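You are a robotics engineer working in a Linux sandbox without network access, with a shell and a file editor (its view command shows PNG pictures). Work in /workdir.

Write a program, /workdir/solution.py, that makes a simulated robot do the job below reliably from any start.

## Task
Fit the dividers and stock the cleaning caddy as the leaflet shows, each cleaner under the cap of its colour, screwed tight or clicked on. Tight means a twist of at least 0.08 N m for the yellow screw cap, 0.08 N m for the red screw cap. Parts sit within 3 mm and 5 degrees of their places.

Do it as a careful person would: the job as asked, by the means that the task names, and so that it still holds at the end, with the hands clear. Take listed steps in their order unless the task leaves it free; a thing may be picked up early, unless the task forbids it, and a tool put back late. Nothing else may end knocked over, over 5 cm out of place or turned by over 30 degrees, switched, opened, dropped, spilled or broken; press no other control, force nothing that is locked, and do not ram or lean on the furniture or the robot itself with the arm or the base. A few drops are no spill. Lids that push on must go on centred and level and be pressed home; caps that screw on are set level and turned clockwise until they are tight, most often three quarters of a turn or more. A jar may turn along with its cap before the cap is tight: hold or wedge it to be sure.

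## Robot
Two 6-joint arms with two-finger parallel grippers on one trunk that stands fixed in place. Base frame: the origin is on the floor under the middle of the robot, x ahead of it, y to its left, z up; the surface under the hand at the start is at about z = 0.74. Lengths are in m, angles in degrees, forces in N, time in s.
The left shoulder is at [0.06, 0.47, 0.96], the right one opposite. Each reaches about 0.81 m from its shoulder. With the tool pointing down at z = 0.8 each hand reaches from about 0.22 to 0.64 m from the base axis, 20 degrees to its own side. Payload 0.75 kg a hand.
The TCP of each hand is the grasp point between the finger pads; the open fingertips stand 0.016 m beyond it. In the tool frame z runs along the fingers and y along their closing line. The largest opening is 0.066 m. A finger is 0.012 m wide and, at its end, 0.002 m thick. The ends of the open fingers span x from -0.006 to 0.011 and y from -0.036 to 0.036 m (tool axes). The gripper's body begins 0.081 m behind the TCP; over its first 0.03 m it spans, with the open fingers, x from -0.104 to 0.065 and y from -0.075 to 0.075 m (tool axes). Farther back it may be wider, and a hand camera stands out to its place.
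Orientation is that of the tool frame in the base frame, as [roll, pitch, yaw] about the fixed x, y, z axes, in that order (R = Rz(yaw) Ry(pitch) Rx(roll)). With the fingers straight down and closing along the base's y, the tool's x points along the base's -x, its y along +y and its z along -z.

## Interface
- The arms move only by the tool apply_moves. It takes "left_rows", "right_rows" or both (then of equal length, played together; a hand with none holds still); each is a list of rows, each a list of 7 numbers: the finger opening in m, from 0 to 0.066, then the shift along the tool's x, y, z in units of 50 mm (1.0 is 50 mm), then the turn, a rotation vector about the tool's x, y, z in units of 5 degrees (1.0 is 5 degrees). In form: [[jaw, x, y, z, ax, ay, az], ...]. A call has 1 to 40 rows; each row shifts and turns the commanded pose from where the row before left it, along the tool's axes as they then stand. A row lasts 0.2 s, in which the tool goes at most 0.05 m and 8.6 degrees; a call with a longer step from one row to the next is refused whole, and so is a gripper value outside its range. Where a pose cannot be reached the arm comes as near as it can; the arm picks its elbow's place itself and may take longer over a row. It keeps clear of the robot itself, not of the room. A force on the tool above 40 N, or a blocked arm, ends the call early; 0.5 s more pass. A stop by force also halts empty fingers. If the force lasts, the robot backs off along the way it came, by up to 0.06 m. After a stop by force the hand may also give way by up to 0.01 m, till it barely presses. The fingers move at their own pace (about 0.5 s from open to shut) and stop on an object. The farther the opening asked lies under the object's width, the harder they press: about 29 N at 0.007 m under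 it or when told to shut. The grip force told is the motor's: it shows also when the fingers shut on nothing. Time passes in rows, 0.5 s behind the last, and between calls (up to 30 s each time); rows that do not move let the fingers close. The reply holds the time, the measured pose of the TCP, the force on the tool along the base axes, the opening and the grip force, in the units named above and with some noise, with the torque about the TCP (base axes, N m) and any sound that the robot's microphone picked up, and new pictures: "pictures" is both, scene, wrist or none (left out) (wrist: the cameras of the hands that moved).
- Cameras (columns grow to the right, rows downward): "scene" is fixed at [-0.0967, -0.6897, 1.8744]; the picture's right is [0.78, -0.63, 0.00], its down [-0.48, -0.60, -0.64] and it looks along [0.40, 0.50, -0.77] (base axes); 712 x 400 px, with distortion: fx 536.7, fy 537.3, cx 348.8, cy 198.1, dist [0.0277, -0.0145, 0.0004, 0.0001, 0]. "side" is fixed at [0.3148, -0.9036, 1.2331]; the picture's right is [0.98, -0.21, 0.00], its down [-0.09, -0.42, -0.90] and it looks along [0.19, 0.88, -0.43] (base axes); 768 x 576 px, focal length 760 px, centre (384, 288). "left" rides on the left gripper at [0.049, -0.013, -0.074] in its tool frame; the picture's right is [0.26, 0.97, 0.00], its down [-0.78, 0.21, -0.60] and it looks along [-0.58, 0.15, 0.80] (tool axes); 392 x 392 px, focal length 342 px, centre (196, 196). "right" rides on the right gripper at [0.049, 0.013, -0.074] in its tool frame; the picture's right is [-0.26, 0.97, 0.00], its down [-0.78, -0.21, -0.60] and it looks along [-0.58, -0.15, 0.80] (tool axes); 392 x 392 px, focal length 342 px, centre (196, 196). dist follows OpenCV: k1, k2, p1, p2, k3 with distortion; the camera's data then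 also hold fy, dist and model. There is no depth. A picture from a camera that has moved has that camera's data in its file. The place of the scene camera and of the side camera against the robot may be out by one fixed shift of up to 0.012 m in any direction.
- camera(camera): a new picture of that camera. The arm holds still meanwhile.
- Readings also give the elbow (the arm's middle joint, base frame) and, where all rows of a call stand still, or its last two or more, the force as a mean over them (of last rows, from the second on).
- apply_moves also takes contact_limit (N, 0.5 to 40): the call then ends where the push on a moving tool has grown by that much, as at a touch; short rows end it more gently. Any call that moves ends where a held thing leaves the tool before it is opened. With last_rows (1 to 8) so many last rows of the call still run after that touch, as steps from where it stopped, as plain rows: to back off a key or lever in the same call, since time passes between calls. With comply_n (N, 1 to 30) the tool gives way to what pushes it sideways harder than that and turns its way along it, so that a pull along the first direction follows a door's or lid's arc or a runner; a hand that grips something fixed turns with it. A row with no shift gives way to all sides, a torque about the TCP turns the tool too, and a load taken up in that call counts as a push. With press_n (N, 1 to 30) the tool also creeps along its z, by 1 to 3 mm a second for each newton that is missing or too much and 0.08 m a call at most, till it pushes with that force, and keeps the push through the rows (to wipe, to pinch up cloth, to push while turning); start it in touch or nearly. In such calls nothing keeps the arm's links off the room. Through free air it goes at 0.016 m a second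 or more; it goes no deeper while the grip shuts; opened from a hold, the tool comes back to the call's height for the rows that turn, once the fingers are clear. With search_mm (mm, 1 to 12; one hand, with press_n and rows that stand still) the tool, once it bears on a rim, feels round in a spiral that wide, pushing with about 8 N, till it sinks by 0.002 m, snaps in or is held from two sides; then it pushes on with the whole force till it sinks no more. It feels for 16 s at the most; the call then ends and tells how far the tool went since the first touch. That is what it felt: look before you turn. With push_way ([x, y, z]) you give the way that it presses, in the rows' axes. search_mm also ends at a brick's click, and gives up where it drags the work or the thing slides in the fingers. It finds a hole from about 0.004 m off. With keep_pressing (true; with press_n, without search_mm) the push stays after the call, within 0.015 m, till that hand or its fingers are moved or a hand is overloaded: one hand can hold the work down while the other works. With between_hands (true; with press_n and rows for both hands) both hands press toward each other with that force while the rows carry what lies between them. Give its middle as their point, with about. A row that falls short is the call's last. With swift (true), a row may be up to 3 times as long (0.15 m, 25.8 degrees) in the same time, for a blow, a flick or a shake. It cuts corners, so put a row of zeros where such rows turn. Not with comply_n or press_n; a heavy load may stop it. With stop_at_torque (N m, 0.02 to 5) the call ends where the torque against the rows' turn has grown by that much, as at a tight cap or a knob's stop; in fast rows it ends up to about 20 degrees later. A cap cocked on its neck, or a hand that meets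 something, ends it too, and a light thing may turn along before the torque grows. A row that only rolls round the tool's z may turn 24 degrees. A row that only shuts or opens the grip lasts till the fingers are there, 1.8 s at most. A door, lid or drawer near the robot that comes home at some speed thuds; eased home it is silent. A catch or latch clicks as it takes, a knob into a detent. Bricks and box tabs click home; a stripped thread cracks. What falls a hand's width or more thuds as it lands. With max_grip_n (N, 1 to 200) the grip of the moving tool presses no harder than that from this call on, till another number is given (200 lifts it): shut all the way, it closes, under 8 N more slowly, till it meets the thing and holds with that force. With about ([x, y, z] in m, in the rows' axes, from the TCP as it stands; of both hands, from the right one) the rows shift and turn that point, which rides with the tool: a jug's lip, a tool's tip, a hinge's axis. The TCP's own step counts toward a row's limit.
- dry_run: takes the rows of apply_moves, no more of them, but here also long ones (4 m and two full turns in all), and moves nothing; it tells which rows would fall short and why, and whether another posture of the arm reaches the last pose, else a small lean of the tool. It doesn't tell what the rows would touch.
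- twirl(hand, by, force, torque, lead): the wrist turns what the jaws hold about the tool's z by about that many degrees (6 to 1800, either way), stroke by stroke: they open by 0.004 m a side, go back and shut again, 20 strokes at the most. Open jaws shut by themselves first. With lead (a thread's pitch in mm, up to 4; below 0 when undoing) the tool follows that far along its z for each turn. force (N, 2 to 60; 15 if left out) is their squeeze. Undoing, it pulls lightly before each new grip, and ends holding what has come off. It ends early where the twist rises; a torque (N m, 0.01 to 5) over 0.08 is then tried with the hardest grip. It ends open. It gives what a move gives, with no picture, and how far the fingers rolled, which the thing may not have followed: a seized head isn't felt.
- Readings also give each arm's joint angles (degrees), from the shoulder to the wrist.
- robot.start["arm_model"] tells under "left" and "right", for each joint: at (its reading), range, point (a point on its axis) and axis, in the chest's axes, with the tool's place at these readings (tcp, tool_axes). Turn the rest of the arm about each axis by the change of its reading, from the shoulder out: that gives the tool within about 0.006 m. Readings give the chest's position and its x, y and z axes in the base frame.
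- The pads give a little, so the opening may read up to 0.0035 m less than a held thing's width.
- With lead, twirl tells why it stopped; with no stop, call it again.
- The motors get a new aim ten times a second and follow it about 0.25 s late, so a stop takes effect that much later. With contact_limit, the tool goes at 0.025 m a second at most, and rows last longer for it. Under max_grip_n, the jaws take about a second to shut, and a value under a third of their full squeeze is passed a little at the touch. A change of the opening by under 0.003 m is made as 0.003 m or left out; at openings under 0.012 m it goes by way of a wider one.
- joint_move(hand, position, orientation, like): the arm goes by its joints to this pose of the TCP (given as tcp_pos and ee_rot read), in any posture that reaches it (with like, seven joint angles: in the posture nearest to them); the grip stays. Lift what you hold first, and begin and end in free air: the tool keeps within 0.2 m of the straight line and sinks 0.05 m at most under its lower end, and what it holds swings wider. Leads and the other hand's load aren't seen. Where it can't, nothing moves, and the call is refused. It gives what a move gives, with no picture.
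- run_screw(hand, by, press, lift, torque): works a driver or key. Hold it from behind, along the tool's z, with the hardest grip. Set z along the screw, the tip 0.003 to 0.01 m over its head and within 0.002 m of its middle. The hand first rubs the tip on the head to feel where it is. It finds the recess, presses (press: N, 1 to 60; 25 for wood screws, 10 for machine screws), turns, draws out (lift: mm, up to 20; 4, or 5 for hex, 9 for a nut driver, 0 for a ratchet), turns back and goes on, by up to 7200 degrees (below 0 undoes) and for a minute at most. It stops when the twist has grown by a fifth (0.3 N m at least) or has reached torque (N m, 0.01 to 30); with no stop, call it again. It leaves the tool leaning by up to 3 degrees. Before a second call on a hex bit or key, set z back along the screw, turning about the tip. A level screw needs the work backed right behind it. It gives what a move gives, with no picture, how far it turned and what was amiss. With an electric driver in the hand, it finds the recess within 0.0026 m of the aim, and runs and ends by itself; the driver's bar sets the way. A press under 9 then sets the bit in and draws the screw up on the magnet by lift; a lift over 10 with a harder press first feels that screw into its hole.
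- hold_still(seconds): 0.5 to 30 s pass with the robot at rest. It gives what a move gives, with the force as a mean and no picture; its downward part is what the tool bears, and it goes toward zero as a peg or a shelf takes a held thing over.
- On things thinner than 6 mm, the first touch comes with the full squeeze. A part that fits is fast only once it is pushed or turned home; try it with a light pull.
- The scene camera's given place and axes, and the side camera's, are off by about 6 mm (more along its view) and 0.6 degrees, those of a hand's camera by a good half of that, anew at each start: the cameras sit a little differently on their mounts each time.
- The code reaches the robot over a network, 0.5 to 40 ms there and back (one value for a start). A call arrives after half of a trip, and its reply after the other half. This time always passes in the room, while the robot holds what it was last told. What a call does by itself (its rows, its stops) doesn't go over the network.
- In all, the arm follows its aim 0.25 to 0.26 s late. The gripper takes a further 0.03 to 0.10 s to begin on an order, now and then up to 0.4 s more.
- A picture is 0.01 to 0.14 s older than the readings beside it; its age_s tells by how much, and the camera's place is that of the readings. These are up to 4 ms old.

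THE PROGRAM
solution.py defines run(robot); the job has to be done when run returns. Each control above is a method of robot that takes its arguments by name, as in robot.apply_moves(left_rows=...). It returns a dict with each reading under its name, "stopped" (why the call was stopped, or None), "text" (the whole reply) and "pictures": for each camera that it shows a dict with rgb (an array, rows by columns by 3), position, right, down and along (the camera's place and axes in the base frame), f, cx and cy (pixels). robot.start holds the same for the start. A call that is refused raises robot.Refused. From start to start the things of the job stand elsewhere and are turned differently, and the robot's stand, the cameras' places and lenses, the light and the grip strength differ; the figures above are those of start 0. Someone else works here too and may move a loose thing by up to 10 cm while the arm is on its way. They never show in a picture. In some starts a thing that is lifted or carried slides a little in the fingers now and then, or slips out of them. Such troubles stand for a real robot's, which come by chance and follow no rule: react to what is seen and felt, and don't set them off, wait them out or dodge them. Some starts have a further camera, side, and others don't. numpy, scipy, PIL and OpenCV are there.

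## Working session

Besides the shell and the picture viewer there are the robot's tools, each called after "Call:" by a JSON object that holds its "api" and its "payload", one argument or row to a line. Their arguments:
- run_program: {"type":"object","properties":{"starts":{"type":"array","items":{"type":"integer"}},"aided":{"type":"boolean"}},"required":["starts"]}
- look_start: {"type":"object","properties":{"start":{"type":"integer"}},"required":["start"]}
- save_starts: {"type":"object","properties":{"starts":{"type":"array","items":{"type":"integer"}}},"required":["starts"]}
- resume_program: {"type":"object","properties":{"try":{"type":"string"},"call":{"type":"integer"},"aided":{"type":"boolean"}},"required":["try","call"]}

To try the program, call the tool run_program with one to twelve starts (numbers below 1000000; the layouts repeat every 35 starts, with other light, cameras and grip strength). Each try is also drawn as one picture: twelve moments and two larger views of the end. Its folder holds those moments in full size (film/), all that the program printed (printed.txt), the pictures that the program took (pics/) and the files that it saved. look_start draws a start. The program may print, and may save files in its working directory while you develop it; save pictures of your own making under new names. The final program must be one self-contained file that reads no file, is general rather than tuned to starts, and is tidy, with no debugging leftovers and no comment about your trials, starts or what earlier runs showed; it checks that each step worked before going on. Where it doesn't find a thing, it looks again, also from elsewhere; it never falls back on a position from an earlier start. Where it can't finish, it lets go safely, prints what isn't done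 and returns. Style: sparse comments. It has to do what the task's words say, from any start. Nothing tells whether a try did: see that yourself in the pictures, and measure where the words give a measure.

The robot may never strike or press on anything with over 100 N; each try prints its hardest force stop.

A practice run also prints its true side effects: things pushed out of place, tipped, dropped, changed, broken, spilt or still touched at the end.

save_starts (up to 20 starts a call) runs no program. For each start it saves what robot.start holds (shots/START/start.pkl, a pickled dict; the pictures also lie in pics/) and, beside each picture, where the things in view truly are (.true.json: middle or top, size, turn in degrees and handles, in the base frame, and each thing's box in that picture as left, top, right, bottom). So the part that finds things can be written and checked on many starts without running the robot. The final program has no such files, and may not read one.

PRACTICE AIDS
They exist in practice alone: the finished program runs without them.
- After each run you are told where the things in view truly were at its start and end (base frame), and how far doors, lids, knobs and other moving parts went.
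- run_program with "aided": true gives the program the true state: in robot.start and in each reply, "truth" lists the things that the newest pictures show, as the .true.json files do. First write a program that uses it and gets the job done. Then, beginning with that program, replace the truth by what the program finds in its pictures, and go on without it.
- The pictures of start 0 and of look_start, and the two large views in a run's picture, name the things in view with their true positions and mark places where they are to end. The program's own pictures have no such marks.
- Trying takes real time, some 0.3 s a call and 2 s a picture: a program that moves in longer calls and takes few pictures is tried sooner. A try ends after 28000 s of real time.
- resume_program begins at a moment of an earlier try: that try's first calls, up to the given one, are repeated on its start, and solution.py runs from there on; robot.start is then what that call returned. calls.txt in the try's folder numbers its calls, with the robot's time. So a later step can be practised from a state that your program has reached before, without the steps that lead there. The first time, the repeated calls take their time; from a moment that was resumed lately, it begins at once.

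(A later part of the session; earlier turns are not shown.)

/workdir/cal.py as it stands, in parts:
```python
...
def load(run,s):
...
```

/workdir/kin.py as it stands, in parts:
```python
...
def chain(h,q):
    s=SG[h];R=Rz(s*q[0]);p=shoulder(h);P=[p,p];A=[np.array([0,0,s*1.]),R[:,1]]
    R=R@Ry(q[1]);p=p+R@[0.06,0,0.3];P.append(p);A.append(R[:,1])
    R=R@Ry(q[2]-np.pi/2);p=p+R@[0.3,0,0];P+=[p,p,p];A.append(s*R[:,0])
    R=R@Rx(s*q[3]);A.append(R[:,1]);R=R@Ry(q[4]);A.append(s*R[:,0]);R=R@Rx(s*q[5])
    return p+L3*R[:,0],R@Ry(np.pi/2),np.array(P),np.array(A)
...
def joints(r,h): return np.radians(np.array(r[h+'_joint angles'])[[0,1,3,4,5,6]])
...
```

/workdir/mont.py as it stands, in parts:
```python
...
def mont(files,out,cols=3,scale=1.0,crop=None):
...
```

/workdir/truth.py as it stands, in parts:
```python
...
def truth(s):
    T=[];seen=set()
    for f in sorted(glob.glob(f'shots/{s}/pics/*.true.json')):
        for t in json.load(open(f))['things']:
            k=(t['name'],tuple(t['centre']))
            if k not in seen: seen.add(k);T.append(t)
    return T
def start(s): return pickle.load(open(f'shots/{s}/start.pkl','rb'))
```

```bash
cd /workdir && cat kin.py dev.py models0.py cal.py dims.json truth.py cams.py mont.py; cat solution.py
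```

```text
import numpy as np
from scipy.spatial.transform import Rotation as Ro
def rot(v): return Ro.from_rotvec(v).as_matrix()
def logm(R): return Ro.from_matrix(R).as_rotvec()
def Rx(a): c,s=np.cos(a),np.sin(a);return np.array([[1,0,0],[0,c,-s],[0,s,c]])
def Ry(a): c,s=np.cos(a),np.sin(a);return np.array([[c,0,s],[0,1,0],[-s,0,c]])
def Rz(a): c,s=np.cos(a),np.sin(a);return np.array([[c,-s,0],[s,c,0],[0,0,1]])
SG={'left':-1,'right':1}
L3=0.1997
def shoulder(h): return np.array([0.06,-0.47*SG[h],0.96])
def chain(h,q):
    s=SG[h];R=Rz(s*q[0]);p=shoulder(h);P=[p,p];A=[np.array([0,0,s*1.]),R[:,1]]
    R=R@Ry(q[1]);p=p+R@[0.06,0,0.3];P.append(p);A.append(R[:,1])
    R=R@Ry(q[2]-np.pi/2);p=p+R@[0.3,0,0];P+=[p,p,p];A.append(s*R[:,0])
    R=R@Rx(s*q[3]);A.append(R[:,1]);R=R@Ry(q[4]);A.append(s*R[:,0]);R=R@Rx(s*q[5])
    return p+L3*R[:,0],R@Ry(np.pi/2),np.array(P),np.array(A)
def ik(h,p,R):
    s=SG[h];w=p-L3*R[:,2]-shoulder(h);r=np.hypot(w[0],w[1]);d=np.linalg.norm(w);a=np.hypot(.06,.3)
    if d>a+.3: return None
    y=np.arctan2(w[1],w[0]);o=np.arctan2(.06,.3)
    q2=np.arctan2(r,w[2])-np.arccos((a*a+d*d-.09)/(2*a*d))-o
    q3=np.pi-np.arccos((a*a+.09-d*d)/(.6*a))+o
    M=(Rz(y)@Ry(q2+q3-np.pi/2)).T@R@Ry(-np.pi/2)
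    q5=np.arccos(np.clip(M[0,0],-1,1));q4=np.arctan2(M[1,0],-M[2,0]);q6=np.arctan2(M[0,1],M[0,2])
    return np.array([s*y,q2,q3,s*q4,q5,s*q6])
def joints(r,h): return np.radians(np.array(r[h+'_joint angles'])[[0,1,3,4,5,6]])
def pose(r,h): return np.array(r[h+'_tcp_pos']),Ro.from_euler('xyz',r[h+'_ee_rot'],degrees=True).as_matrix()
def down(yaw=0,lean=0,to=0):
    t=np.radians(to);return rot(np.radians(lean)*np.array([np.sin(t),-np.cos(t),0]))@Rz(np.radians(yaw))@np.diag([-1.,1,-1])
import numpy as np,pickle,time
from kin import *
class Dev:
    def __init__(s,robot):
        s.robot=robot;s.r=robot.start;s.cmd={h:pose(s.r,h) for h in SG};s.jaw={h:s.r[h+'_grip_width'] for h in SG};s.L=[('start',None,s.r)]
    def rows(s,h,p,R,v):
        p0,R0=s.cmd[h];rv=logm(R0.T@R)
        n=int(max(1,np.ceil(np.linalg.norm(p-p0)/v),np.ceil(np.degrees(np.linalg.norm(rv))/8)));rows=[];Rk=R0
        for k in range(n):
            rows.append([s.jaw[h],*(Rk.T@(p-p0)/n/0.05),*(np.degrees(rv)/n/5)]);Rk=Rk@rot(rv/n)
        return rows
    def go(s,h,p,R,jaw=None,pic=None,hold=0,v=0.03,**kw):
        p=np.array(p,float)
        if jaw is not None: s.jaw[h]=jaw
        q=ik(h,p,R)
        if q is None or q[2]<np.radians(20): print('unreachable',h,p);return
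        rows=s.rows(h,p,R,v)+[[s.jaw[h],0,0,0,0,0,0]]*hold;t=time.time()
        r=s.r=s.robot.apply_moves(**{h+'_rows':[[float(x) for x in w] for w in rows]},**({'pictures':pic} if pic else {}),**kw)
        pm,Rm=pose(r,h);odd=[l for l in r['text'].split('\n') if not l.startswith(('left_','right_','chest','t:')) and 'joints allow' not in l]
        s.cmd[h]=(pm,Rm) if r['stopped'] or 'out of reach' in r['text'] else (p,R)
        print(len(s.L),h[0],np.round(p,3),'e',np.round((pm-p)*1000,1),np.round(np.degrees(logm(Rm@R.T)),1),'F',r[h+'_contact_force'],r[h+'_grip_width'],r[h+'_grasp_force'],r['stopped'],odd,r['t'],round(time.time()-t,1))
        s.L.append((h,(p,R),r));return r
    def save(s): pickle.dump(s.L,open('log.pkl','wb'))
CAMP={'left':np.array([.049,-.013,-.074]),'right':np.array([.049,.013,-.074])}
CAMA={'left':np.array([-.58,.15,.80]),'right':np.array([-.58,-.15,.80])}
def view(h,target,yaw,lean,dist,to=None):
    R=down(yaw,lean,yaw if to is None else to);a=CAMA[h]+[.1,0,.07];a/=np.linalg.norm(a)
    return np.array(target)-R@(CAMP[h]+a*dist),R
exec(open('/workdir/src/a_geom.py').read())
DIM=dict(cl=105,cw=69.5,ch=62,hl=117,hw=35,hz0=54,hz1=58,lw=42,lz0=14,lz1=48,
 dl=101,ds=65.5,dh=56,dt=1.5,slot=2,sx=34.5,sz=28,ssz=28,
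 bw=27,br=5,bh=88,bb=3,bc=25,bcz=98,bn=14,bnz=112,
 kr=25,kh=104,kc=22,kcr=8,kcz=116,kn=5,knz=126,
 sr=27,sh=85,shr=24.5,shz=96,
 cr=18,crh=19,pr=25,ph=32,lr=27.5,lh=15,bev=.7,
 fx0=-6,fx1=6,fz=16,ft=2,gx0=-20,gx1=28,gt=20,fi=0,gi=0)
def models(D):
    class d: pass
    d.__dict__
    d=type('d',(),D);M={}
    w=[Solid(block((-d.cl,d.cl),(s*d.cw,s*(d.cw-3)),(0,d.ch)),'white') for s in(1,-1)]
    w+=[Solid(block((s*d.cl,s*(d.cl-3)),(-d.cw,d.cw),(0,d.ch)),'white') for s in(1,-1)]
    w+=[Solid(block((s*d.cl,s*d.hl),(-d.hw,d.hw),(d.hz0,d.hz1)),'white') for s in(1,-1)]
    w+=[Solid(block((-d.cl+1,d.cl-1),(-d.cw+1,d.cw-1),(0,3)),'white',False),Solid(block((-d.lw,d.lw),(-d.cw-.3,-d.cw),(d.lz0,d.lz1)),'teal')]
    M['caddy']=w;t=(-d.dt,d.dt)
    M['long']=[Solid(block((-d.dl,d.dl),t,(0,d.sz)),'teal')]+[Solid(block(x,t,(d.sz-1,d.dh)),'teal') for x in((-d.dl,-d.sx-d.slot),(-d.sx+d.slot,d.sx-d.slot),(d.sx+d.slot,d.dl))]
    M['short']=[Solid(block((-d.ds,d.ds),t,(d.ssz,d.dh)),'teal')]+[Solid(block((s*d.slot,s*d.ds),t,(0,d.ssz+1)),'teal') for s in(1,-1)]
    for c in('yellow','red'):
        M[c+' bottle']=[Solid(np.vstack([rounded([d.bw-2]*2,d.br-2,0),rounded([d.bw]*2,d.br,2),rounded([d.bw]*2,d.br,d.bh-d.bb),rounded([d.bw-d.bb]*2,max(1,d.br-d.bb),d.bh)]),c),
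          Solid(lathe((d.bc,d.bh),(d.bn,d.bcz)),c),Solid(lathe((d.bn,d.bcz),(d.bn,d.bnz-.2)),c),Solid(lathe((d.bn-1,d.bnz-.2),(d.bn-1,d.bnz)),'metal')]
        M[c+' screw cap']=[Solid(lathe((d.cr,0),(d.cr,d.crh-d.bev),(d.cr-d.bev,d.crh)),c)]
    for c in('blue','orange'):
        M[c+' can']=[Solid(lathe((d.kr,0),(d.kr,d.kh-1),(d.kr-1,d.kh)),c),Solid(lathe((d.kc,d.kh),(d.kcr,d.kcz)),'metal'),Solid(lathe((d.kn,d.kcz),(d.kn,d.knz)),'metal')]
        M[c+' spray cap']=[Solid(lathe((d.pr,0),(d.pr,d.ph-d.bev),(d.pr-d.bev,d.ph)),c)]
    for c in('green','purple'):
        M[c+' shaker']=[Solid(lathe((d.sr,0),(d.sr,d.sh-1),(d.sr-1,d.sh)),c),Solid(lathe((d.shr,d.sh),(d.shr,d.shz-1),(d.shr-1,d.shz)),'metal')]
        M[c+' shaker lid']=[Solid(lathe((d.lr,0),(d.lr,d.lh-d.bev),(d.lr-d.bev,d.lh)),c)]
    for s,n in((1,'f+'),(-1,'f-')):
        M[n]=[Solid(block((d.fx0,d.fx1),(s*d.fi,s*d.ft),(d.fz,))+block((d.gx0,d.gx1),(s*d.gi,s*d.gt),(-45,)),'dark')]
    return M
from models0 import *
exec(open('/workdir/src/c_pic.py').read())
import kin,pickle,truth as TR
from PIL import Image
np.set_printoptions(precision=2,suppress=True,linewidth=200,formatter={'float':lambda x:'%6.2f'%x})
def world(s):
    W=[]
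    for t in TR.truth(s):
        n={'cleaning caddy':'caddy','long divider':'long','short divider':'short'}.get(t['name'],t['name'])
        W.append((n,standing(*t['centre'][:2],t['foot_top_z'][0],t['yaw']*DEG)))
    return W
def pieces(M,W,C,F=None,jaw=.066):
    Ci=inv(C);P=[]
    for n,T in W:
        X=Ci@T;P+=[(n,s,X) for s in M[n]]
    if F is not None:
        for n,s in(('f+',1),('f-',-1)): P.append((n,M[n][0],inv(F)@frame((0,s*jaw/2,0))))
    return P
def jac(pic,Q,n):
    z=Q[:,2:];g=np.c_[n*pic.focal/z,-(n*pic.focal*Q[:,:2]).sum(1,keepdims=True)/z**2]
    return g,np.c_[g,np.cross(Q,g)]
def fit(pic,mk,C,names,coarse=30,prior=(.02,.1),C0=None):
    o=Outline(pic,mk(C),names)
    if len(o.uv)<20: return None
    if coarse:
        best=None
        for a in(-4,-2,0,2,4):
            C1=C@frame(R=rot(UP*a*DEG));o=Outline(pic,mk(C1),names);sh,sc=o.best_shift(pic,coarse)
            if best is None or sc>best[0]: best=(sc,C1@frame(R=rot([sh[1]/pic.focal[0],-sh[0]/pic.focal[0],0])))
        C=best[1]
    for reach,sig in((10,5),(8,3),(5,1.5),(4,1),(3,.7),(3,.7)):
        o=Outline(pic,mk(C),names);off,w=o.search(pic,reach);g,J=jac(pic,o.Q,o.normal);d=np.zeros(6);x=np.zeros(6) if C0 is None else gap(np.eye(4),inv(C)@C0)
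        for it in range(5):
            r=off-(J@d)[:,None];ww=w/(1+(r/sig)**2)**2;k=ww.argmax(1);i=np.arange(len(k));W=ww[i,k];y=off[i,k]
            H=J.T@(J*W[:,None])/sig**2+np.diag(np.repeat(1/np.array(prior)**2,3));d=np.linalg.solve(H,J.T@(W*y)/sig**2-x*np.repeat(1/np.array(prior)**2,3))
        C=C@inv(frame(d[:3],rot(d[3:])))
    o.res=y-J@d;o.w=W;o.J=J;o.g=g
    return C,o,np.sqrt(np.diag(np.linalg.inv(H)))
def draw(pic,os_,sc=2):
    im=cv2.resize(pic.rgb,None,fx=sc,fy=sc,interpolation=cv2.INTER_CUBIC)
    for o in os_:
        for uv,w in zip(o.uv,o.w): cv2.circle(im,tuple(int(x) for x in (uv+.5)*sc*8-4),8,(255,0,255) if w>.15 else (0,255,255),-1,8,3)
    return Image.fromarray(im)
def load(run,s):
    L=pickle.load(open(run+'/log.pkl','rb'));V=[]
    for h,c,r in L:
        for h in('left','right'):
            if h in r['pictures']:
                d=r['pictures'][h];g=table_gains(L[0][2]['pictures'][h]['rgb'])
                pic=Picture(d,g);T=frame(*kin.pose(r,h));V.append(dict(h=h,pic=pic,T=T,F=inv(T)@pic.given,r=r,s=s,jaw=r[h+'_grip_width'],W=world(s)))
    return V
{"cl": 104.00576801716105, "cw": 68.7989476268063, "ch": 62.381378182203434, "hl": 116.3221235164112, "hw": 39.4092526149952, "hz0": 59.73758764146738, "hz1": 61.77251660979335, "lw": 44.07096420234547, "lz0": 15.506772269953874, "lz1": 48.379464153718594, "dl": 100.70961468291284, "ds": 65.29610455790406, "dh": 55.79914300085679, "dt": 1.5, "slot": 2.309474695062474, "sx": 34.492851699437644, "sz": 26.760954874135972, "ssz": 28.540377698629285, "bw": 26.522855766873402, "br": 4.1702414756988215, "bh": 87.36205104074602, "bb": 3.5511213371333117, "bc": 25.037185345032817, "bcz": 101.09892170973538, "bn": 11.715976547351975, "bnz": 110.7668380350537, "kr": 24.598061074996547, "kh": 102.39698867285598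, "kc": 21.19059808633599, "kcr": 10.852483008547477, "kcz": 115.43532164308998, "kn": 5.239419109823058, "knz": 124.77526145975482, "sr": 26.68189180800492, "sh": 85.08312960727109, "shr": 23.29780212485622, "shz": 95.02269646180673, "cr": 17.38630806797498, "crh": 18.914238322572356, "pr": 24.88072479741584, "ph": 31.756251777925723, "lr": 27.380371446422334, "lh": 14.856296584421829, "bev": 0.5554630767431203, "fx0": -1.35, "fx1": 8.28, "fz": 14.9, "ft": 2.63, "gx0": -22.7, "gx1": 20.48, "gt": 28.06, "fi": 0, "gi": 5.79}import json,glob,pickle,numpy as np
def truth(s):
    T=[];seen=set()
    for f in sorted(glob.glob(f'shots/{s}/pics/*.true.json')):
        for t in json.load(open(f))['things']:
            k=(t['name'],tuple(t['centre']))
            if k not in seen: seen.add(k);T.append(t)
    return T
def start(s): return pickle.load(open(f'shots/{s}/start.pkl','rb'))
import numpy as np, cv2
def Rc(p): return np.array([p['right'],p['down'],p['along']],float)
def proj(p,X):
    X=np.atleast_2d(X);q=(X-p['position'])@Rc(p).T
    x=q[:,0]/q[:,2];y=q[:,1]/q[:,2]
    if 'dist' in p:
        k1,k2,p1,p2,k3=p['dist'];r=x*x+y*y;s=1+k1*r+k2*r*r+k3*r**3
        x,y=x*s+2*p1*x*y+p2*(r+2*x*x),y*s+p1*(r+2*y*y)+2*p2*x*y
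    return np.c_[p['f']*x+p['cx'],p.get('fy',p['f'])*y+p['cy']]
def ray(p,uv):
    K=np.array([[p['f'],0,p['cx']],[0,p.get('fy',p['f']),p['cy']],[0,0,1.]])
    n=cv2.undistortPoints(np.array(uv,float).reshape(-1,1,2),K,np.array(p.get('dist',[0]*5),float)).reshape(-1,2)
    d=np.c_[n,np.ones(len(n))]@Rc(p);return d/np.linalg.norm(d,axis=1)[:,None]
def tri(obs):
    A=np.zeros((3,3));b=np.zeros(3)
    for p,uv in obs:
        d=ray(p,uv)[0];M=np.eye(3)-np.outer(d,d);A+=M;b+=M@p['position']
    return np.linalg.solve(A,b)
def onz(p,uv,z):
    d=ray(p,uv);return p['position']+d*((z-p['position'][2])/d[:,2])[:,None]
import sys
from PIL import Image, ImageDraw
def mont(files,out,cols=3,scale=1.0,crop=None):
    ims=[f if isinstance(f,Image.Image) else Image.open(f).convert('RGB') for f in files]
    if crop: ims=[i.crop(crop) for i in ims]
    ims=[i.resize((int(i.width*scale),int(i.height*scale)),Image.BICUBIC) for i in ims]
    w=max(i.width for i in ims);h=max(i.height for i in ims)
    W=Image.new('RGB',(w*min(cols,len(ims)),h*((len(ims)+cols-1)//cols)))
    for k,(i,f) in enumerate(zip(ims,files)):
        if isinstance(f,str): ImageDraw.Draw(i).text((3,3),f.split('/')[-1],fill=(255,0,255))
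        W.paste(i,(w*(k%cols),h*(k//cols)))
    W.save(out)
if __name__=='__main__':
    import glob
    d=sys.argv[1];cols=int(sys.argv[2]);sc=float(sys.argv[3])
    fs=[f for a in sys.argv[4:] for f in sorted(glob.glob(f'{d}/pics/{a}*.png'))]
    mont(fs,'v/m.png',cols,sc)
import sys; sys.path.insert(0,'/workdir')
from views import *
def run(robot):
    D=Dev(robot);go=D.go
    def safe(h,p,R,**k):
        if min(p[2],D.cmd[h][0][2])<.92 and np.linalg.norm(p-D.cmd[h][0])>.2 and h=='right': go(h,[.38,-.25,.97],down(30))
        r=go(h,p,R,pic='wrist',hold=1,**k)
    go('left',[0.30,0.35,1.0],down(-30))
    for p,R in V['right']: safe('right',p,R)
    go('right',[.3,-.3,.97],down(30))
    for p,R in V['left']: safe('left',p,R)
    go('left',[0.30,0.35,1.0],down(-30))
    p=np.array([.3,-.0,.88]);R=down(45)
    go('right',p,R)
    for d,v,hold in (([0,0,.03],.03,0),([0,0,0],.03,0),([0,0,.03],.01,0),([0,0,0],.01,0),([0,0,.03],.01,4),([0,0,0],.01,4),([.02,-.02,0],.01,0),([0,0,0],.01,0),([-.02,-.02,0],.01,0),([0,0,0],.01,0)):
        go('right',p+d,R,v=v,hold=hold)
        if v==.03:
            for k in range(2):
                r=robot.hold_still(seconds=1);print('   still',np.round((pose(r,'right')[0]-p-d)*1000,1))
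    c=p.copy()
    for tgt in ([0,0,0],[.003,0,0],[0,0,-.01],[0,.002,-.01]):
        for k in range(4):
            c=c+(p+tgt-pose(D.r,'right')[0]);go('right',c,R);print('      miss',np.round((pose(D.r,'right')[0]-p-tgt)*1000,1))
    D.save()
```

View /workdir/start0/pics/000_scene.png

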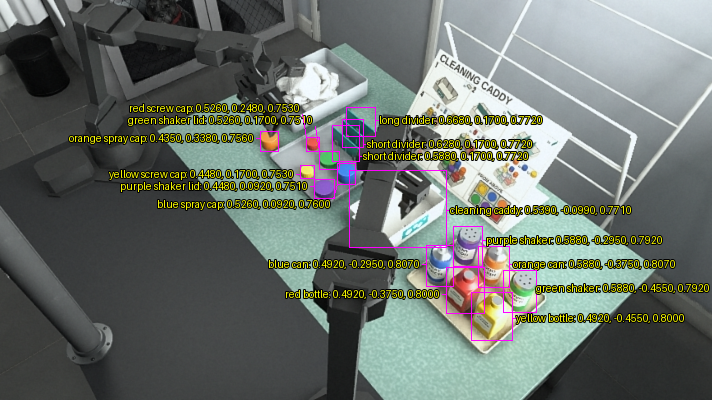

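View /workdir/start0/pics/000_side.png

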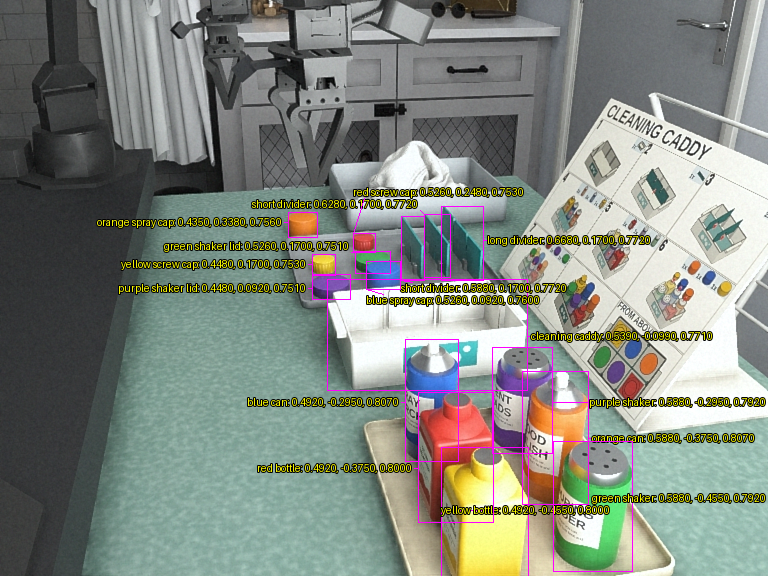

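```bash
cd /workdir && cat t6.py | head -80; cat views.py; ls runs/*; ls shots/0 shots/0/pics; python3 -c "
import truth as T
for t in T.truth(0): print(t)
s=T.start(0); print(s.keys()); print(s['text']); print(s['arm_model'])
"
```

```text
from cal import *
O=pickle.load(open('calposes.pkl','rb'));U=np.repeat([MM,DEG],3)
def cols(o):
    h=o['h'];p,R,P,A=kin.chain(h,o['q']);J=np.vstack([np.cross(A,p-P).T,A.T]);B={}
    B['off']=J*DEG
    B['rotoff']=J*DEG*np.array([0,0,0,1,1,1])[:,None]
    masses=[((P[1]+P[2])/2,.8,1),((P[2]+P[3])/2,.6,2),(P[3]+.08*R[:,2],.7,5)]
    tau=np.array([sum(A[j]@np.cross(c-P[j],[0,0,-9.8*m]) for c,m,k in masses if k>=j) for j in range(6)])
    B['sag']=(J*tau*DEG)[:,1:5]
    B['base']=np.diag(U)[:,:3]
    B['brot']=np.vstack([-skew(p-P[0]),np.eye(3)])*DEG
    B['mountp']=np.vstack([R,np.zeros((3,3))])*MM
    B['mountr']=np.vstack([np.zeros((3,3)),R])*DEG
    B['sgn']=(J*np.sign(tau)*DEG)[:,3:5]
    t=J[:3].T@o['f'];B['fr']=(J*np.tanh(t)*DEG)[:,:5]
    return B
for h in('right','left'):
    S=[o for o in O if o['h']==h]
    E=np.array([gap(o['T'],o['C']@inv(o['F'])) for o in S])
    Ws=[]
    for o in S:
        Rc=o['C'][:3,:3];r=o['C'][:3,3]-o['T'][:3,3];G=np.block([[Rc.T,-Rc.T@skew(r)],[np.zeros((3,3)),Rc.T]])
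        cov=np.linalg.inv(G.T@o['H']@G/.3**2/8)+np.diag((U*[.2,.2,.2,.03,.03,.03])**2);Ws.append(np.linalg.cholesky(np.linalg.inv(cov)).T)
    if 1:
        for o,e in zip(S,E): print(np.degrees(o['q']).round(),e/U)
    for use in('off','off sag','off mountp mountr','off sag mountp mountr','off base brot mountp mountr','off sag base brot mountp mountr','off sag sgn base brot mountp mountr','off sag fr base brot mountp mountr','rotoff base mountp mountr'):
        As=[np.hstack([cols(o)[k] for k in use.split()]) for o in S];A=np.vstack([W@a for W,a in zip(Ws,As)]);b=np.concatenate([W@e for W,e in zip(Ws,E)])
        x=np.linalg.solve(A.T@A+np.eye(A.shape[1])/5**2,A.T@b);r=np.array([(e-a@x)/U for a,e in zip(As,E)])
        print(h,use,'chi %.2f'%np.sqrt(np.mean((b-A@x)**2)),np.sqrt((r**2).mean(0)));print('      ',x)
from dev import *
rng=np.random.default_rng(1)
def pick(h,target,n,zmin,yaws,dists=(.18,.32),leans=(-20,40)):
    out=[]
    while len(out)<n:
        yaw=rng.uniform(*yaws);p,R=view(h,target+rng.uniform(-.025,.025,3)*[1,1,0],yaw,rng.uniform(*leans),rng.uniform(*dists))
        R=rot(rng.normal(size=3)*.1)@R
        q=ik(h,p,R)
        if q is None or q[2]<.5 or q[1]>1.1 or q[4]<.5 or q[4]>2.0 or abs(q[5])>2.8 or p[2]<zmin or p[0]>.62 or p[0]<.25: continue
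        out.append((yaw,p,R))
    out.sort(key=lambda t:t[0]);return [o[1:] for o in out]
V={'right':pick('right',np.array([.54,-.375,.8]),7,.92,(-80,80),(.22,.36))+pick('right',np.array([.52,-.1,.77]),9,.86,(-50,130))[::-1],
   'left':pick('left',np.array([.52,.17,.76]),12,.85,(-120,70))[::-1]+pick('left',np.array([.52,-.1,.77]),4,.88,(-100,-30),(.25,.4),(10,50))}
if __name__=='__main__':
    for h in V:
        for p,R in V[h]: print(h,np.round(p,2),np.round(np.degrees(ik(h,p,R))))
runs/003_start0:
calls.txt
film
film.png
log.pkl
pics
printed.txt
solution.py

runs/004_start0:
calls.txt
film
film.png
log.pkl
pics
printed.txt
solution.py

runs/004_start3:
calls.txt
film
film.png
log.pkl
pics
printed.txt
solution.py

runs/005_start30:
calls.txt
film
film.png
log.pkl
pics
printed.txt
solution.py
shots/0:
pics
start.pkl

shots/0/pics:
000_left.json
000_left.png
000_left.true.json
000_right.json
000_right.png
000_right.true.json
000_scene.json
000_scene.png
000_scene.true.json
000_side.json
000_side.png
000_side.true.json
{'name': 'cleaning caddy', 'centre': [0.539, -0.099, 0.771], 'size': [0.234, 0.139, 0.062], 'yaw': 0.0, 'tilt': 0, 'foot_top_z': [0.74, 0.802], 'box': [0, 75, 6, 120]}
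{'name': 'long divider', 'centre': [0.668, 0.17, 0.772], 'size': [0.202, 0.003, 0.056], 'yaw': -90.0, 'tilt': 0, 'foot_top_z': [0.744, 0.8], 'box': [81, 241, 223, 288]}
{'name': 'short divider', 'centre': [0.628, 0.17, 0.772], 'size': [0.131, 0.003, 0.056], 'yaw': -90.0, 'tilt': 0, 'foot_top_z': [0.744, 0.8], 'box': [110, 236, 207, 268]}
{'name': 'short divider', 'centre': [0.588, 0.17, 0.772], 'size': [0.131, 0.003, 0.056], 'yaw': -90.0, 'tilt': 0, 'foot_top_z': [0.744, 0.8], 'box': [112, 204, 214, 249]}
{'name': 'yellow bottle', 'centre': [0.492, -0.455, 0.8], 'size': [0.054, 0.054, 0.112], 'yaw': -90.0, 'tilt': 0, 'foot_top_z': [0.744, 0.856]}
{'name': 'blue can', 'centre': [0.492, -0.295, 0.807], 'size': [0.05, 0.05, 0.126], 'yaw': -90.0, 'tilt': 0, 'foot_top_z': [0.744, 0.87]}
{'name': 'orange can', 'centre': [0.588, -0.375, 0.807], 'size': [0.05, 0.05, 0.126], 'yaw': -90.0, 'tilt': 0, 'foot_top_z': [0.744, 0.87]}
{'name': 'green shaker', 'centre': [0.588, -0.455, 0.792], 'size': [0.054, 0.054, 0.096], 'yaw': -90.0, 'tilt': 0, 'foot_top_z': [0.744, 0.84]}
{'name': 'purple shaker', 'centre': [0.588, -0.295, 0.792], 'size': [0.054, 0.054, 0.096], 'yaw': -90.0, 'tilt': 0, 'foot_top_z': [0.744, 0.84]}
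{'name': 'red bottle', 'centre': [0.492, -0.375, 0.8], 'size': [0.054, 0.054, 0.112], 'yaw': -90.0, 'tilt': 0, 'foot_top_z': [0.744, 0.856]}
{'name': 'yellow screw cap', 'centre': [0.448, 0.17, 0.753], 'size': [0.036, 0.036, 0.019], 'yaw': -90.0, 'tilt': 0, 'foot_top_z': [0.744, 0.763], 'box': [172, 109, 204, 145]}
{'name': 'blue spray cap', 'centre': [0.526, 0.092, 0.76], 'size': [0.05, 0.05, 0.032], 'yaw': -90.0, 'tilt': 0, 'foot_top_z': [0.744, 0.776], 'box': [87, 149, 133, 198]}
{'name': 'orange spray cap', 'centre': [0.435, 0.338, 0.756], 'size': [0.05, 0.05, 0.032], 'yaw': -67.0, 'tilt': 0, 'foot_top_z': [0.74, 0.772], 'box': [303, 120, 355, 170]}
{'name': 'green shaker lid', 'centre': [0.526, 0.17, 0.751], 'size': [0.055, 0.055, 0.015], 'yaw': -90.0, 'tilt': 0, 'foot_top_z': [0.744, 0.759], 'box': [152, 159, 196, 200]}
{'name': 'purple shaker lid', 'centre': [0.448, 0.092, 0.751], 'size': [0.055, 0.055, 0.015], 'yaw': -90.0, 'tilt': 0, 'foot_top_z': [0.744, 0.759], 'box': [92, 85, 144, 138]}
{'name': 'red screw cap', 'centre': [0.526, 0.248, 0.753], 'size': [0.036, 0.036, 0.019], 'yaw': -90.0, 'tilt': 0, 'foot_top_z': [0.744, 0.763], 'box': [219, 176, 247, 206]}
dict_keys(['stopped', 'text', 't', 'left_tcp_pos', 'left_ee_rot', 'left_contact_force', 'left_wrist_torque', 'left_grip_width', 'left_grasp_force', 'left_joint angles', 'left_elbow', 'right_tcp_pos', 'right_ee_rot', 'right_contact_force', 'right_wrist_torque', 'right_grip_width', 'right_grasp_force', 'right_joint angles', 'right_elbow', 'chest position', 'chest axes', 'pictures', 'arm_model'])
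t: 0.0
left_tcp_pos: [0.3229, 0.1424, 1.0281]
left_ee_rot: [179.2, -0.6, 179.8]
left_contact_force: [-0.1, -0.4, -1.1]
left_wrist_torque: [0.04, 0.02, 0.02]
left_grip_width: 0.066
left_grasp_force: 0.1
left_joint angles: [51.2, 12.7, 0.0, 79.6, 0.0, 88.7, 51.0]
left_elbow: [0.1381, 0.3729, 1.24]
right_tcp_pos: [0.3897, -0.2229, 1.0326]
right_ee_rot: [-179.5, -0.7, -179.8]
right_contact_force: [-0.4, 0.0, -0.3]
right_wrist_torque: [0.0, -0.01, -0.01]
right_grip_width: 0.066
right_grasp_force: 0.0
right_joint angles: [36.8, 11.0, 0.0, 81.1, 0.1, 88.8, 36.6]
right_elbow: [0.152, -0.401, 1.2428]
chest position: [-0.0, 0.0, 0.96]
chest axes: [[1.0, 0.0, 0.0], [0.0, 1.0, 0.0], [0.0, 0.0, 1.0]]
{'left': {'at': [51.24, 12.66, 0.01, 79.64, 0.0, 88.71, 51.0], 'range': [[-175.0, 175.0], [-104.0, 70.0], [0.0, 0.0], [2.0, 178.0], [-175.0, 175.0], [-105.0, 126.0], [-175.0, 175.0]], 'point': [[0.06, 0.47, -0.048], [0.06, 0.47, 0.0], [0.06, 0.47, 0.0], [0.1375, 0.3734, 0.2797], [0.2627, 0.2176, 0.2716], [0.3252, 0.1397, 0.2676], [0.3241, 0.1411, 0.1629]], 'axis': [[0.0, 0.0, -1.0], [0.7797, 0.6261, 0.0], [0.0, 0.0, 0.0], [0.7797, 0.6261, 0.0], [-0.6256, 0.7791, 0.0401], [0.7797, 0.6261, 0.0], [0.011, -0.0138, 0.9998]], 'slides': [False, False, False, False, False, False, False], 'tcp': [0.3231, 0.1424, 0.0679], 'tool_axes': [[-0.9999, 0.0032, 0.0103], [0.0033, 0.9999, 0.0137], [-0.0102, 0.0138, -0.9999]]}, 'right': {'at': [36.83, 10.96, 0.0, 81.12, 0.07, 88.84, 36.57], 'range': [[-175.0, 175.0], [-104.0, 70.0], [0.0, 0.0], [2.0, 178.0], [-175.0, 175.0], [-105.0, 126.0], [-175.0, 175.0]], 'point': [[0.06, -0.47, -0.0481], [0.06, -0.47, 0.0], [0.06, -0.47, 0.0], [0.1525, -0.4008, 0.2832], [0.3124, -0.281, 0.2759], [0.3924, -0.2211, 0.2723], [0.391, -0.222, 0.1676]], 'axis': [[0.0, 0.0, 1.0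], [-0.5994, 0.8004, 0.0], [0.0, 0.0, 0.0], [-0.5994, 0.8004, 0.0], [0.7999, 0.599, -0.0363], [-0.5994, 0.8005, 0.0012], [-0.0136, -0.0087, -0.9999]], 'slides': [False, False, False, False, False, False, False], 'tcp': [0.3898, -0.2228, 0.0726], 'tool_axes': [[-0.9999, -0.0036, 0.0129], [-0.0037, 1.0, -0.0086], [-0.0128, -0.0087, -0.9999]]}}
```

```bash
cd /workdir && cat > t7.py <<'E'
import pickle,numpy as np,kin
np.set_printoptions(precision=2,suppress=True,linewidth=200)
for run in('runs/003_start0','runs/004_start0','runs/004_start3','runs/005_start30'):
    L=pickle.load(open(run+'/log.pkl','rb'));last={h:kin.joints(L[0][2],h) for h in kin.SG};D={h:[] for h in kin.SG}
    ok={h:True for h in kin.SG}
    for h,c,r in L[1:]:
        if h not in kin.SG or c is None: continue
        q=kin.joints(r,h);qc=kin.ik(h,*c);dq=q-last[h];last[h]=q
        if r['stopped'] or 'out of reach' in r['text']: ok[h]=False
        if qc is None or not ok[h]: continue
        p,R,P,A=kin.chain(h,q)
        masses=[((P[1]+P[2])/2,.8,1),((P[2]+P[3])/2,.6,2),(P[3]+.08*R[:,2],.7,5)]
        tau=np.array([sum(A[j]@np.cross(cc-P[j],[0,0,-9.8*m]) for cc,m,k in masses if k>=j) for j in range(6)])
        D[h].append((np.degrees(q-qc),np.degrees(dq),tau))
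    for h in D:
        if len(D[h])<8: continue
        e,dq,tau=map(np.array,zip(*D[h]));print(run,h,len(e))
        for j in range(6):
            m=np.abs(dq[:,j])>1;s=np.sign(dq[m,j])
            if m.sum()<6: continue
            A=np.c_[np.ones(m.sum()),s,tau[m,j],s*np.abs(tau[m,j])];x=np.linalg.solve(A.T@A+1e-3*np.eye(4),A.T@e[m,j])
            A2=A[:,[1,2]];x2=np.linalg.solve(A2.T@A2+1e-3*np.eye(2),A2.T@e[m,j])
            print('  ',j,m.sum(),x,'res %.2f'%np.std(e[m,j]-A@x),'|',x2,'res %.2f'%np.sqrt(np.mean((e[m,j]-A2@x2)**2)),'tau',np.percentile(tau[m,j],[0,100]))
E
python3 t7.py; tail -50 runs/005_start30/printed.txt | cut -c1-170; ls runs/005_start30/pics | head -80 | tr '\n' ' '
```

```text
runs/004_start0 right 11
   1 8 [ 0.71  1.08  0.03 -0.28] res 0.27 | [-0.78  0.1 ] res 0.31 tau [4.15 7.5 ]
   2 8 [-6.38  8.9   2.09 -3.39] res 0.29 | [-0.6  -0.14] res 0.49 tau [2.38 2.94]
   4 9 [ 0.38 -0.06  8.17 -2.55] res 0.39 | [-0.26 -3.66] res 0.50 tau [-0.02  0.01]
   5 6 [ 0.18  0.01 -0.   -0.  ] res 0.51 | [ 0.01 -0.  ] res 0.54 tau [-0.  0.]
runs/004_start3 right 11
   1 8 [-1.39 -1.43  0.32  0.06] res 0.29 | [-0.88  0.11] res 0.31 tau [4.16 7.31]
   2 8 [-1.85 -2.09  0.54  0.6 ] res 0.24 | [-0.48 -0.14] res 0.29 tau [2.39 2.92]
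   4 9 [ 0.28 -0.18 -3.26 -0.33] res 0.25 | [ -0.31 -12.16] res 0.32 tau [-0.03  0.  ]
runs/005_start30 left 18
   0 15 [-0.08  0.02  0.    0.  ] res 0.18 | [0.01 0.  ] res 0.20 tau [0. 0.]
   1 16 [-0.5  -0.65  0.18 -0.02] res 0.27 | [-0.7  0.1] res 0.30 tau [2.51 7.65]
   2 17 [-2.04  1.17  0.61 -0.52] res 0.48 | [-0.32 -0.11] res 0.49 tau [2.36 3.05]
   3 14 [ 0.4  -0.02 -0.05 -0.69] res 0.21 | [-0.22 -2.11] res 0.38 tau [-0.21  0.13]
   4 18 [ 0.23 -0.3  -0.47  2.64] res 0.28 | [-0.14 -1.52] res 0.36 tau [-0.14  0.15]
   5 18 [-0.2 -0.1  0.   0. ] res 0.23 | [-0.03  0.  ] res 0.29 tau [-0.  0.]
runs/005_start30 right 45
   0 21 [ 0.05 -0.04  0.    0.  ] res 0.15 | [-0.04  0.  ] res 0.16 tau [0. 0.]
   1 21 [-0.82 -0.59  0.25 -0.  ] res 0.48 | [-0.51  0.11] res 0.52 tau [2.96 7.56]
   2 30 [ 7.73 -6.38 -2.81  2.14] res 0.57 | [-0.23 -0.11] res 0.59 tau [2.55 2.97]
   3 17 [ 0.34 -0.08 -1.7  -1.25] res 0.25 | [-0.18 -0.75] res 0.44 tau [-0.16  0.25]
   4 29 [ 0.25 -0.09 -0.1   0.9 ] res 0.35 | [-0.1  -0.04] res 0.43 tau [-0.07  0.15]
   5 20 [-0.12 -0.04  0.    0.  ] res 0.25 | [-0.05  0.  ] res 0.27 tau [-0.  0.]
34 l [0.4   0.028 0.95 ] e [  1.    1.2 -10.5] [ 0.7  0.8 -0.1] F [2.9, -3.4, -0.9] 0.0659 0.1 None [] 57.8 1.3
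35 l [0.414 0.017 0.934] e [ 1.3 -0.2 -8.7] [ 0.6  0.8 -0.1] F [5.0, -6.2, 1.2] 0.0659 0.1 None [] 59.1 1.5
36 l [0.3  0.35 1.  ] e [ 1.5 -3.7 -1.1] [-0.4  0.  -0.2] F [3.6, -1.4, -0.1] 0.0659 0.1 None [] 62.0 3.2
37 r [ 0.3  -0.    0.88] e [-0.6 -0.6 -0.2] [-0.1 -0.2 -0.1] F [-2.2, -4.7, 0.7] 0.0659 0.0 None [] 64.8 3.9
38 r [0.3  0.   0.91] e [ -1.3  -1.9 -14.4] [-1.5  0.5 -0.1] F [-0.1, 1.4, -1.9] 0.0659 0.0 None [] 65.7 1.1
   still [ -1.3  -1.8 -14.2]
   still [ -1.3  -1.8 -14.2]
39 r [0.3  0.   0.88] e [1.1 2.7 4.6] [ 0.3 -0.4 -0. ] F [0.3, 0.9, 1.4] 0.0659 0.1 None [] 69.6 1.0
   still [1.1 2.8 4.2]
   still [1.1 2.8 4.2]
40 r [0.3  0.   0.91] e [ -1.6  -2.4 -16.1] [-1.7  0.6  0. ] F [-0.3, 0.7, -2.0] 0.0659 0.2 None [] 73.9 1.4
41 r [0.3  0.   0.88] e [0.  0.6 0.9] [-0.1 -0.2 -0. ] F [0.7, 1.9, 1.0] 0.0659 0.0 None [] 75.2 1.1
42 r [0.3  0.   0.91] e [ -1.4  -2.3 -16.1] [-1.7  0.6  0. ] F [0.4, 0.5, -3.0] 0.0659 0.0 None [] 77.3 1.7
43 r [0.3  0.   0.88] e [0.5 1.9 3.7] [ 0.1 -0.3 -0. ] F [0.3, 1.6, 1.0] 0.0659 0.0 None [] 79.4 1.7
44 r [ 0.32 -0.02  0.88] e [ -1.1   0.2 -11.5] [-1.3  0.4  0. ] F [4.8, 6.6, 0.6] 0.0659 0.1 None [] 80.5 1.3
45 r [0.3  0.   0.88] e [ 0.4 -1.5 -0.3] [-0.1 -0.2  0.1] F [-2.9, -5.6, -0.8] 0.0659 0.1 None [] 81.7 1.1
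46 r [ 0.28 -0.02  0.88] e [  1.4  -0.9 -10.2] [-1.1  0.3  0. ] F [3.2, 6.2, -0.6] 0.0659 0.1 None [] 82.9 1.1
47 r [0.3  0.   0.88] e [-2.  -0.3  0.4] [ 0.  -0.3  0.1] F [-3.3, -4.7, 0.0] 0.0659 0.1 None [] 84.0 1.0
48 r [0.302 0.    0.88 ] e [-1.5 -0.3  1.2] [-0.1 -0.2 -0. ] F [-3.2, -4.9, -0.6] 0.0659 0.1 None [] 84.7 0.6
      miss [0.5 0.  0.8]
49 r [0.302 0.    0.879] e [-1.  -0.3  2. ] [-0.1 -0.2 -0. ] F [-2.0, -4.5, 0.9] 0.0659 0.1 None [] 85.4 1.0
      miss [0.5 0.  0.8]
50 r [0.301 0.    0.878] e [-0.5 -0.4  2.3] [-0.1 -0.2 -0. ] F [-1.7, -3.1, 0.1] 0.0659 0.0 None [] 86.1 0.6
      miss [ 0.5 -0.1  0.3]
51 r [0.3   0.    0.878] e [ 0.1 -0.3  2.6] [-0.1 -0.2 -0. ] F [-0.9, -2.7, 0.6] 0.0659 0.1 None [] 86.8 0.6
      miss [0.6 0.1 0.3]
52 r [0.303 0.    0.877] e [-2.2 -0.3  2.2] [-0.1 -0.2  0.1] F [-2.6, -3.9, 0.2] 0.0659 0.0 None [] 87.5 0.6
      miss [-2.3  0.  -0.4]
53 r [0.305 0.    0.878] e [-2.  -1.3  0.5] [-0.1 -0.1  0.1] F [-2.4, -5.2, -0.1] 0.0659 0.1 None [] 88.2 0.6
      miss [ 0.2 -1.  -1.7]
54 r [0.305 0.001 0.88 ] e [-1.5 -1.3  0.2] [-0.1 -0.2  0.1] F [-2.1, -5.6, -0.3] 0.0659 0.0 None [] 88.9 0.6
      miss [ 0.5  0.  -0.3]
55 r [0.304 0.001 0.88 ] e [-0.9 -1.3 -0.1] [-0.1 -0.2  0.1] F [-2.2, -5.5, -0.4] 0.0659 0.1 None [] 89.7 0.6
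      miss [ 0.6  0.  -0.3]
56 r [0.301 0.001 0.87 ] e [ 2.7 -0.1  4.7] [ 0.3 -0.4 -0.1] F [1.0, 1.2, 1.3] 0.0659 0.2 None [] 90.4 0.7
      miss [3.6 1.2 4.8]
57 r [0.297 0.    0.865] e [1.6 0.4 3.5] [ 0.1 -0.3 -0. ] F [1.9, 1.7, 0.5] 0.0659 0.1 None [] 91.1 0.9
      miss [-1.1  0.5 -1.2]
58 r [ 0.298 -0.     0.866] e [0.6 0.9 1.4] [ 0.1 -0.3 -0. ] F [1.0, 1.3, 2.4] 0.0659 0.1 None [] 91.8 0.7
      miss [-1.   0.5 -2.1]
59 r [ 0.299 -0.001  0.869] e [-0.4  1.4 -0.7] [ 0.1 -0.3 -0. ] F [0.4, 1.2, -0.4] 0.0659 0.1 None [] 92.5 0.6
      miss [-1.   0.5 -2.1]
60 r [0.3   0.001 0.871] e [-1.7 -0.6 -1. ] [-0.1 -0.1  0. ] F [-3.1, -4.4, -0.8] 0.0659 0.0 None [] 93.2 0.7
      miss [-1.3 -2.  -0.3]
61 r [0.302 0.003 0.871] e [-1.9 -0.1  0.8] [-0.1 -0.2  0.1] F [-3.1, -5.1, -0.7] 0.0659 0.1 None [] 93.9 0.6
      miss [-0.2  0.5  1.8]
62 r [0.302 0.002 0.869] e [-2.1  0.4  2.4] [-0.1 -0.2  0.1] F [-2.3, -2.9, 1.4] 0.0659 0.0 None [] 94.6 0.6
      miss [-0.2  0.5  1.6]
63 r [0.302 0.002 0.868] e [-1.8  1.8  4. ] [ 0.2 -0.4  0.1] F [-0.4, 1.9, 0.9] 0.0659 0.0 None [] 95.3 0.7
      miss [0.3 1.4 1.6]
000_left.json 000_left.png 000_right.json 000_right.png 000_scene.json 000_scene.png 000_side.json 000_side.png 002_right.json 002_right.png 003_right.json 003_right.png 005_right.json 005_right.png 006_right.json 006_right.png 007_right.json 007_right.png 008_right.json 008_right.png 010_right.json 010_right.png 012_right.json 012_right.png 014_right.json 014_right.png 015_right.json 015_right.png 016_right.json 016_right.png 017_right.json 017_right.png 019_right.json 019_right.png 020_right.json 020_right.png 021_right.json 021_right.png 023_right.json 023_right.png 025_left.json 025_left.png 027_left.json 027_left.png 028_left.json 028_left.png 029_left.json 029_left.png 030_left.json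 030_left.png 032_left.json 032_left.png 033_left.json 033_left.png 034_left.json 034_left.png 035_left.json 035_left.png 037_left.json 037_left.png 038_left.json 038_left.png 039_left.json 039_left.png 040_left.json 040_left.png 042_left.json 042_left.png 043_left.json 043_left.png 044_left.json 044_left.png 
```

```bash
cd /workdir && python3 - <<'E'
from mont import *
import glob
fs=['runs/005_start30/pics/%s_left.png'%n for n in('025','027','028','029','030','032','033','034','035','037','038','039')]
mont(fs,'v/m.png',4,1.0)
E
```

```text
(no output)
```

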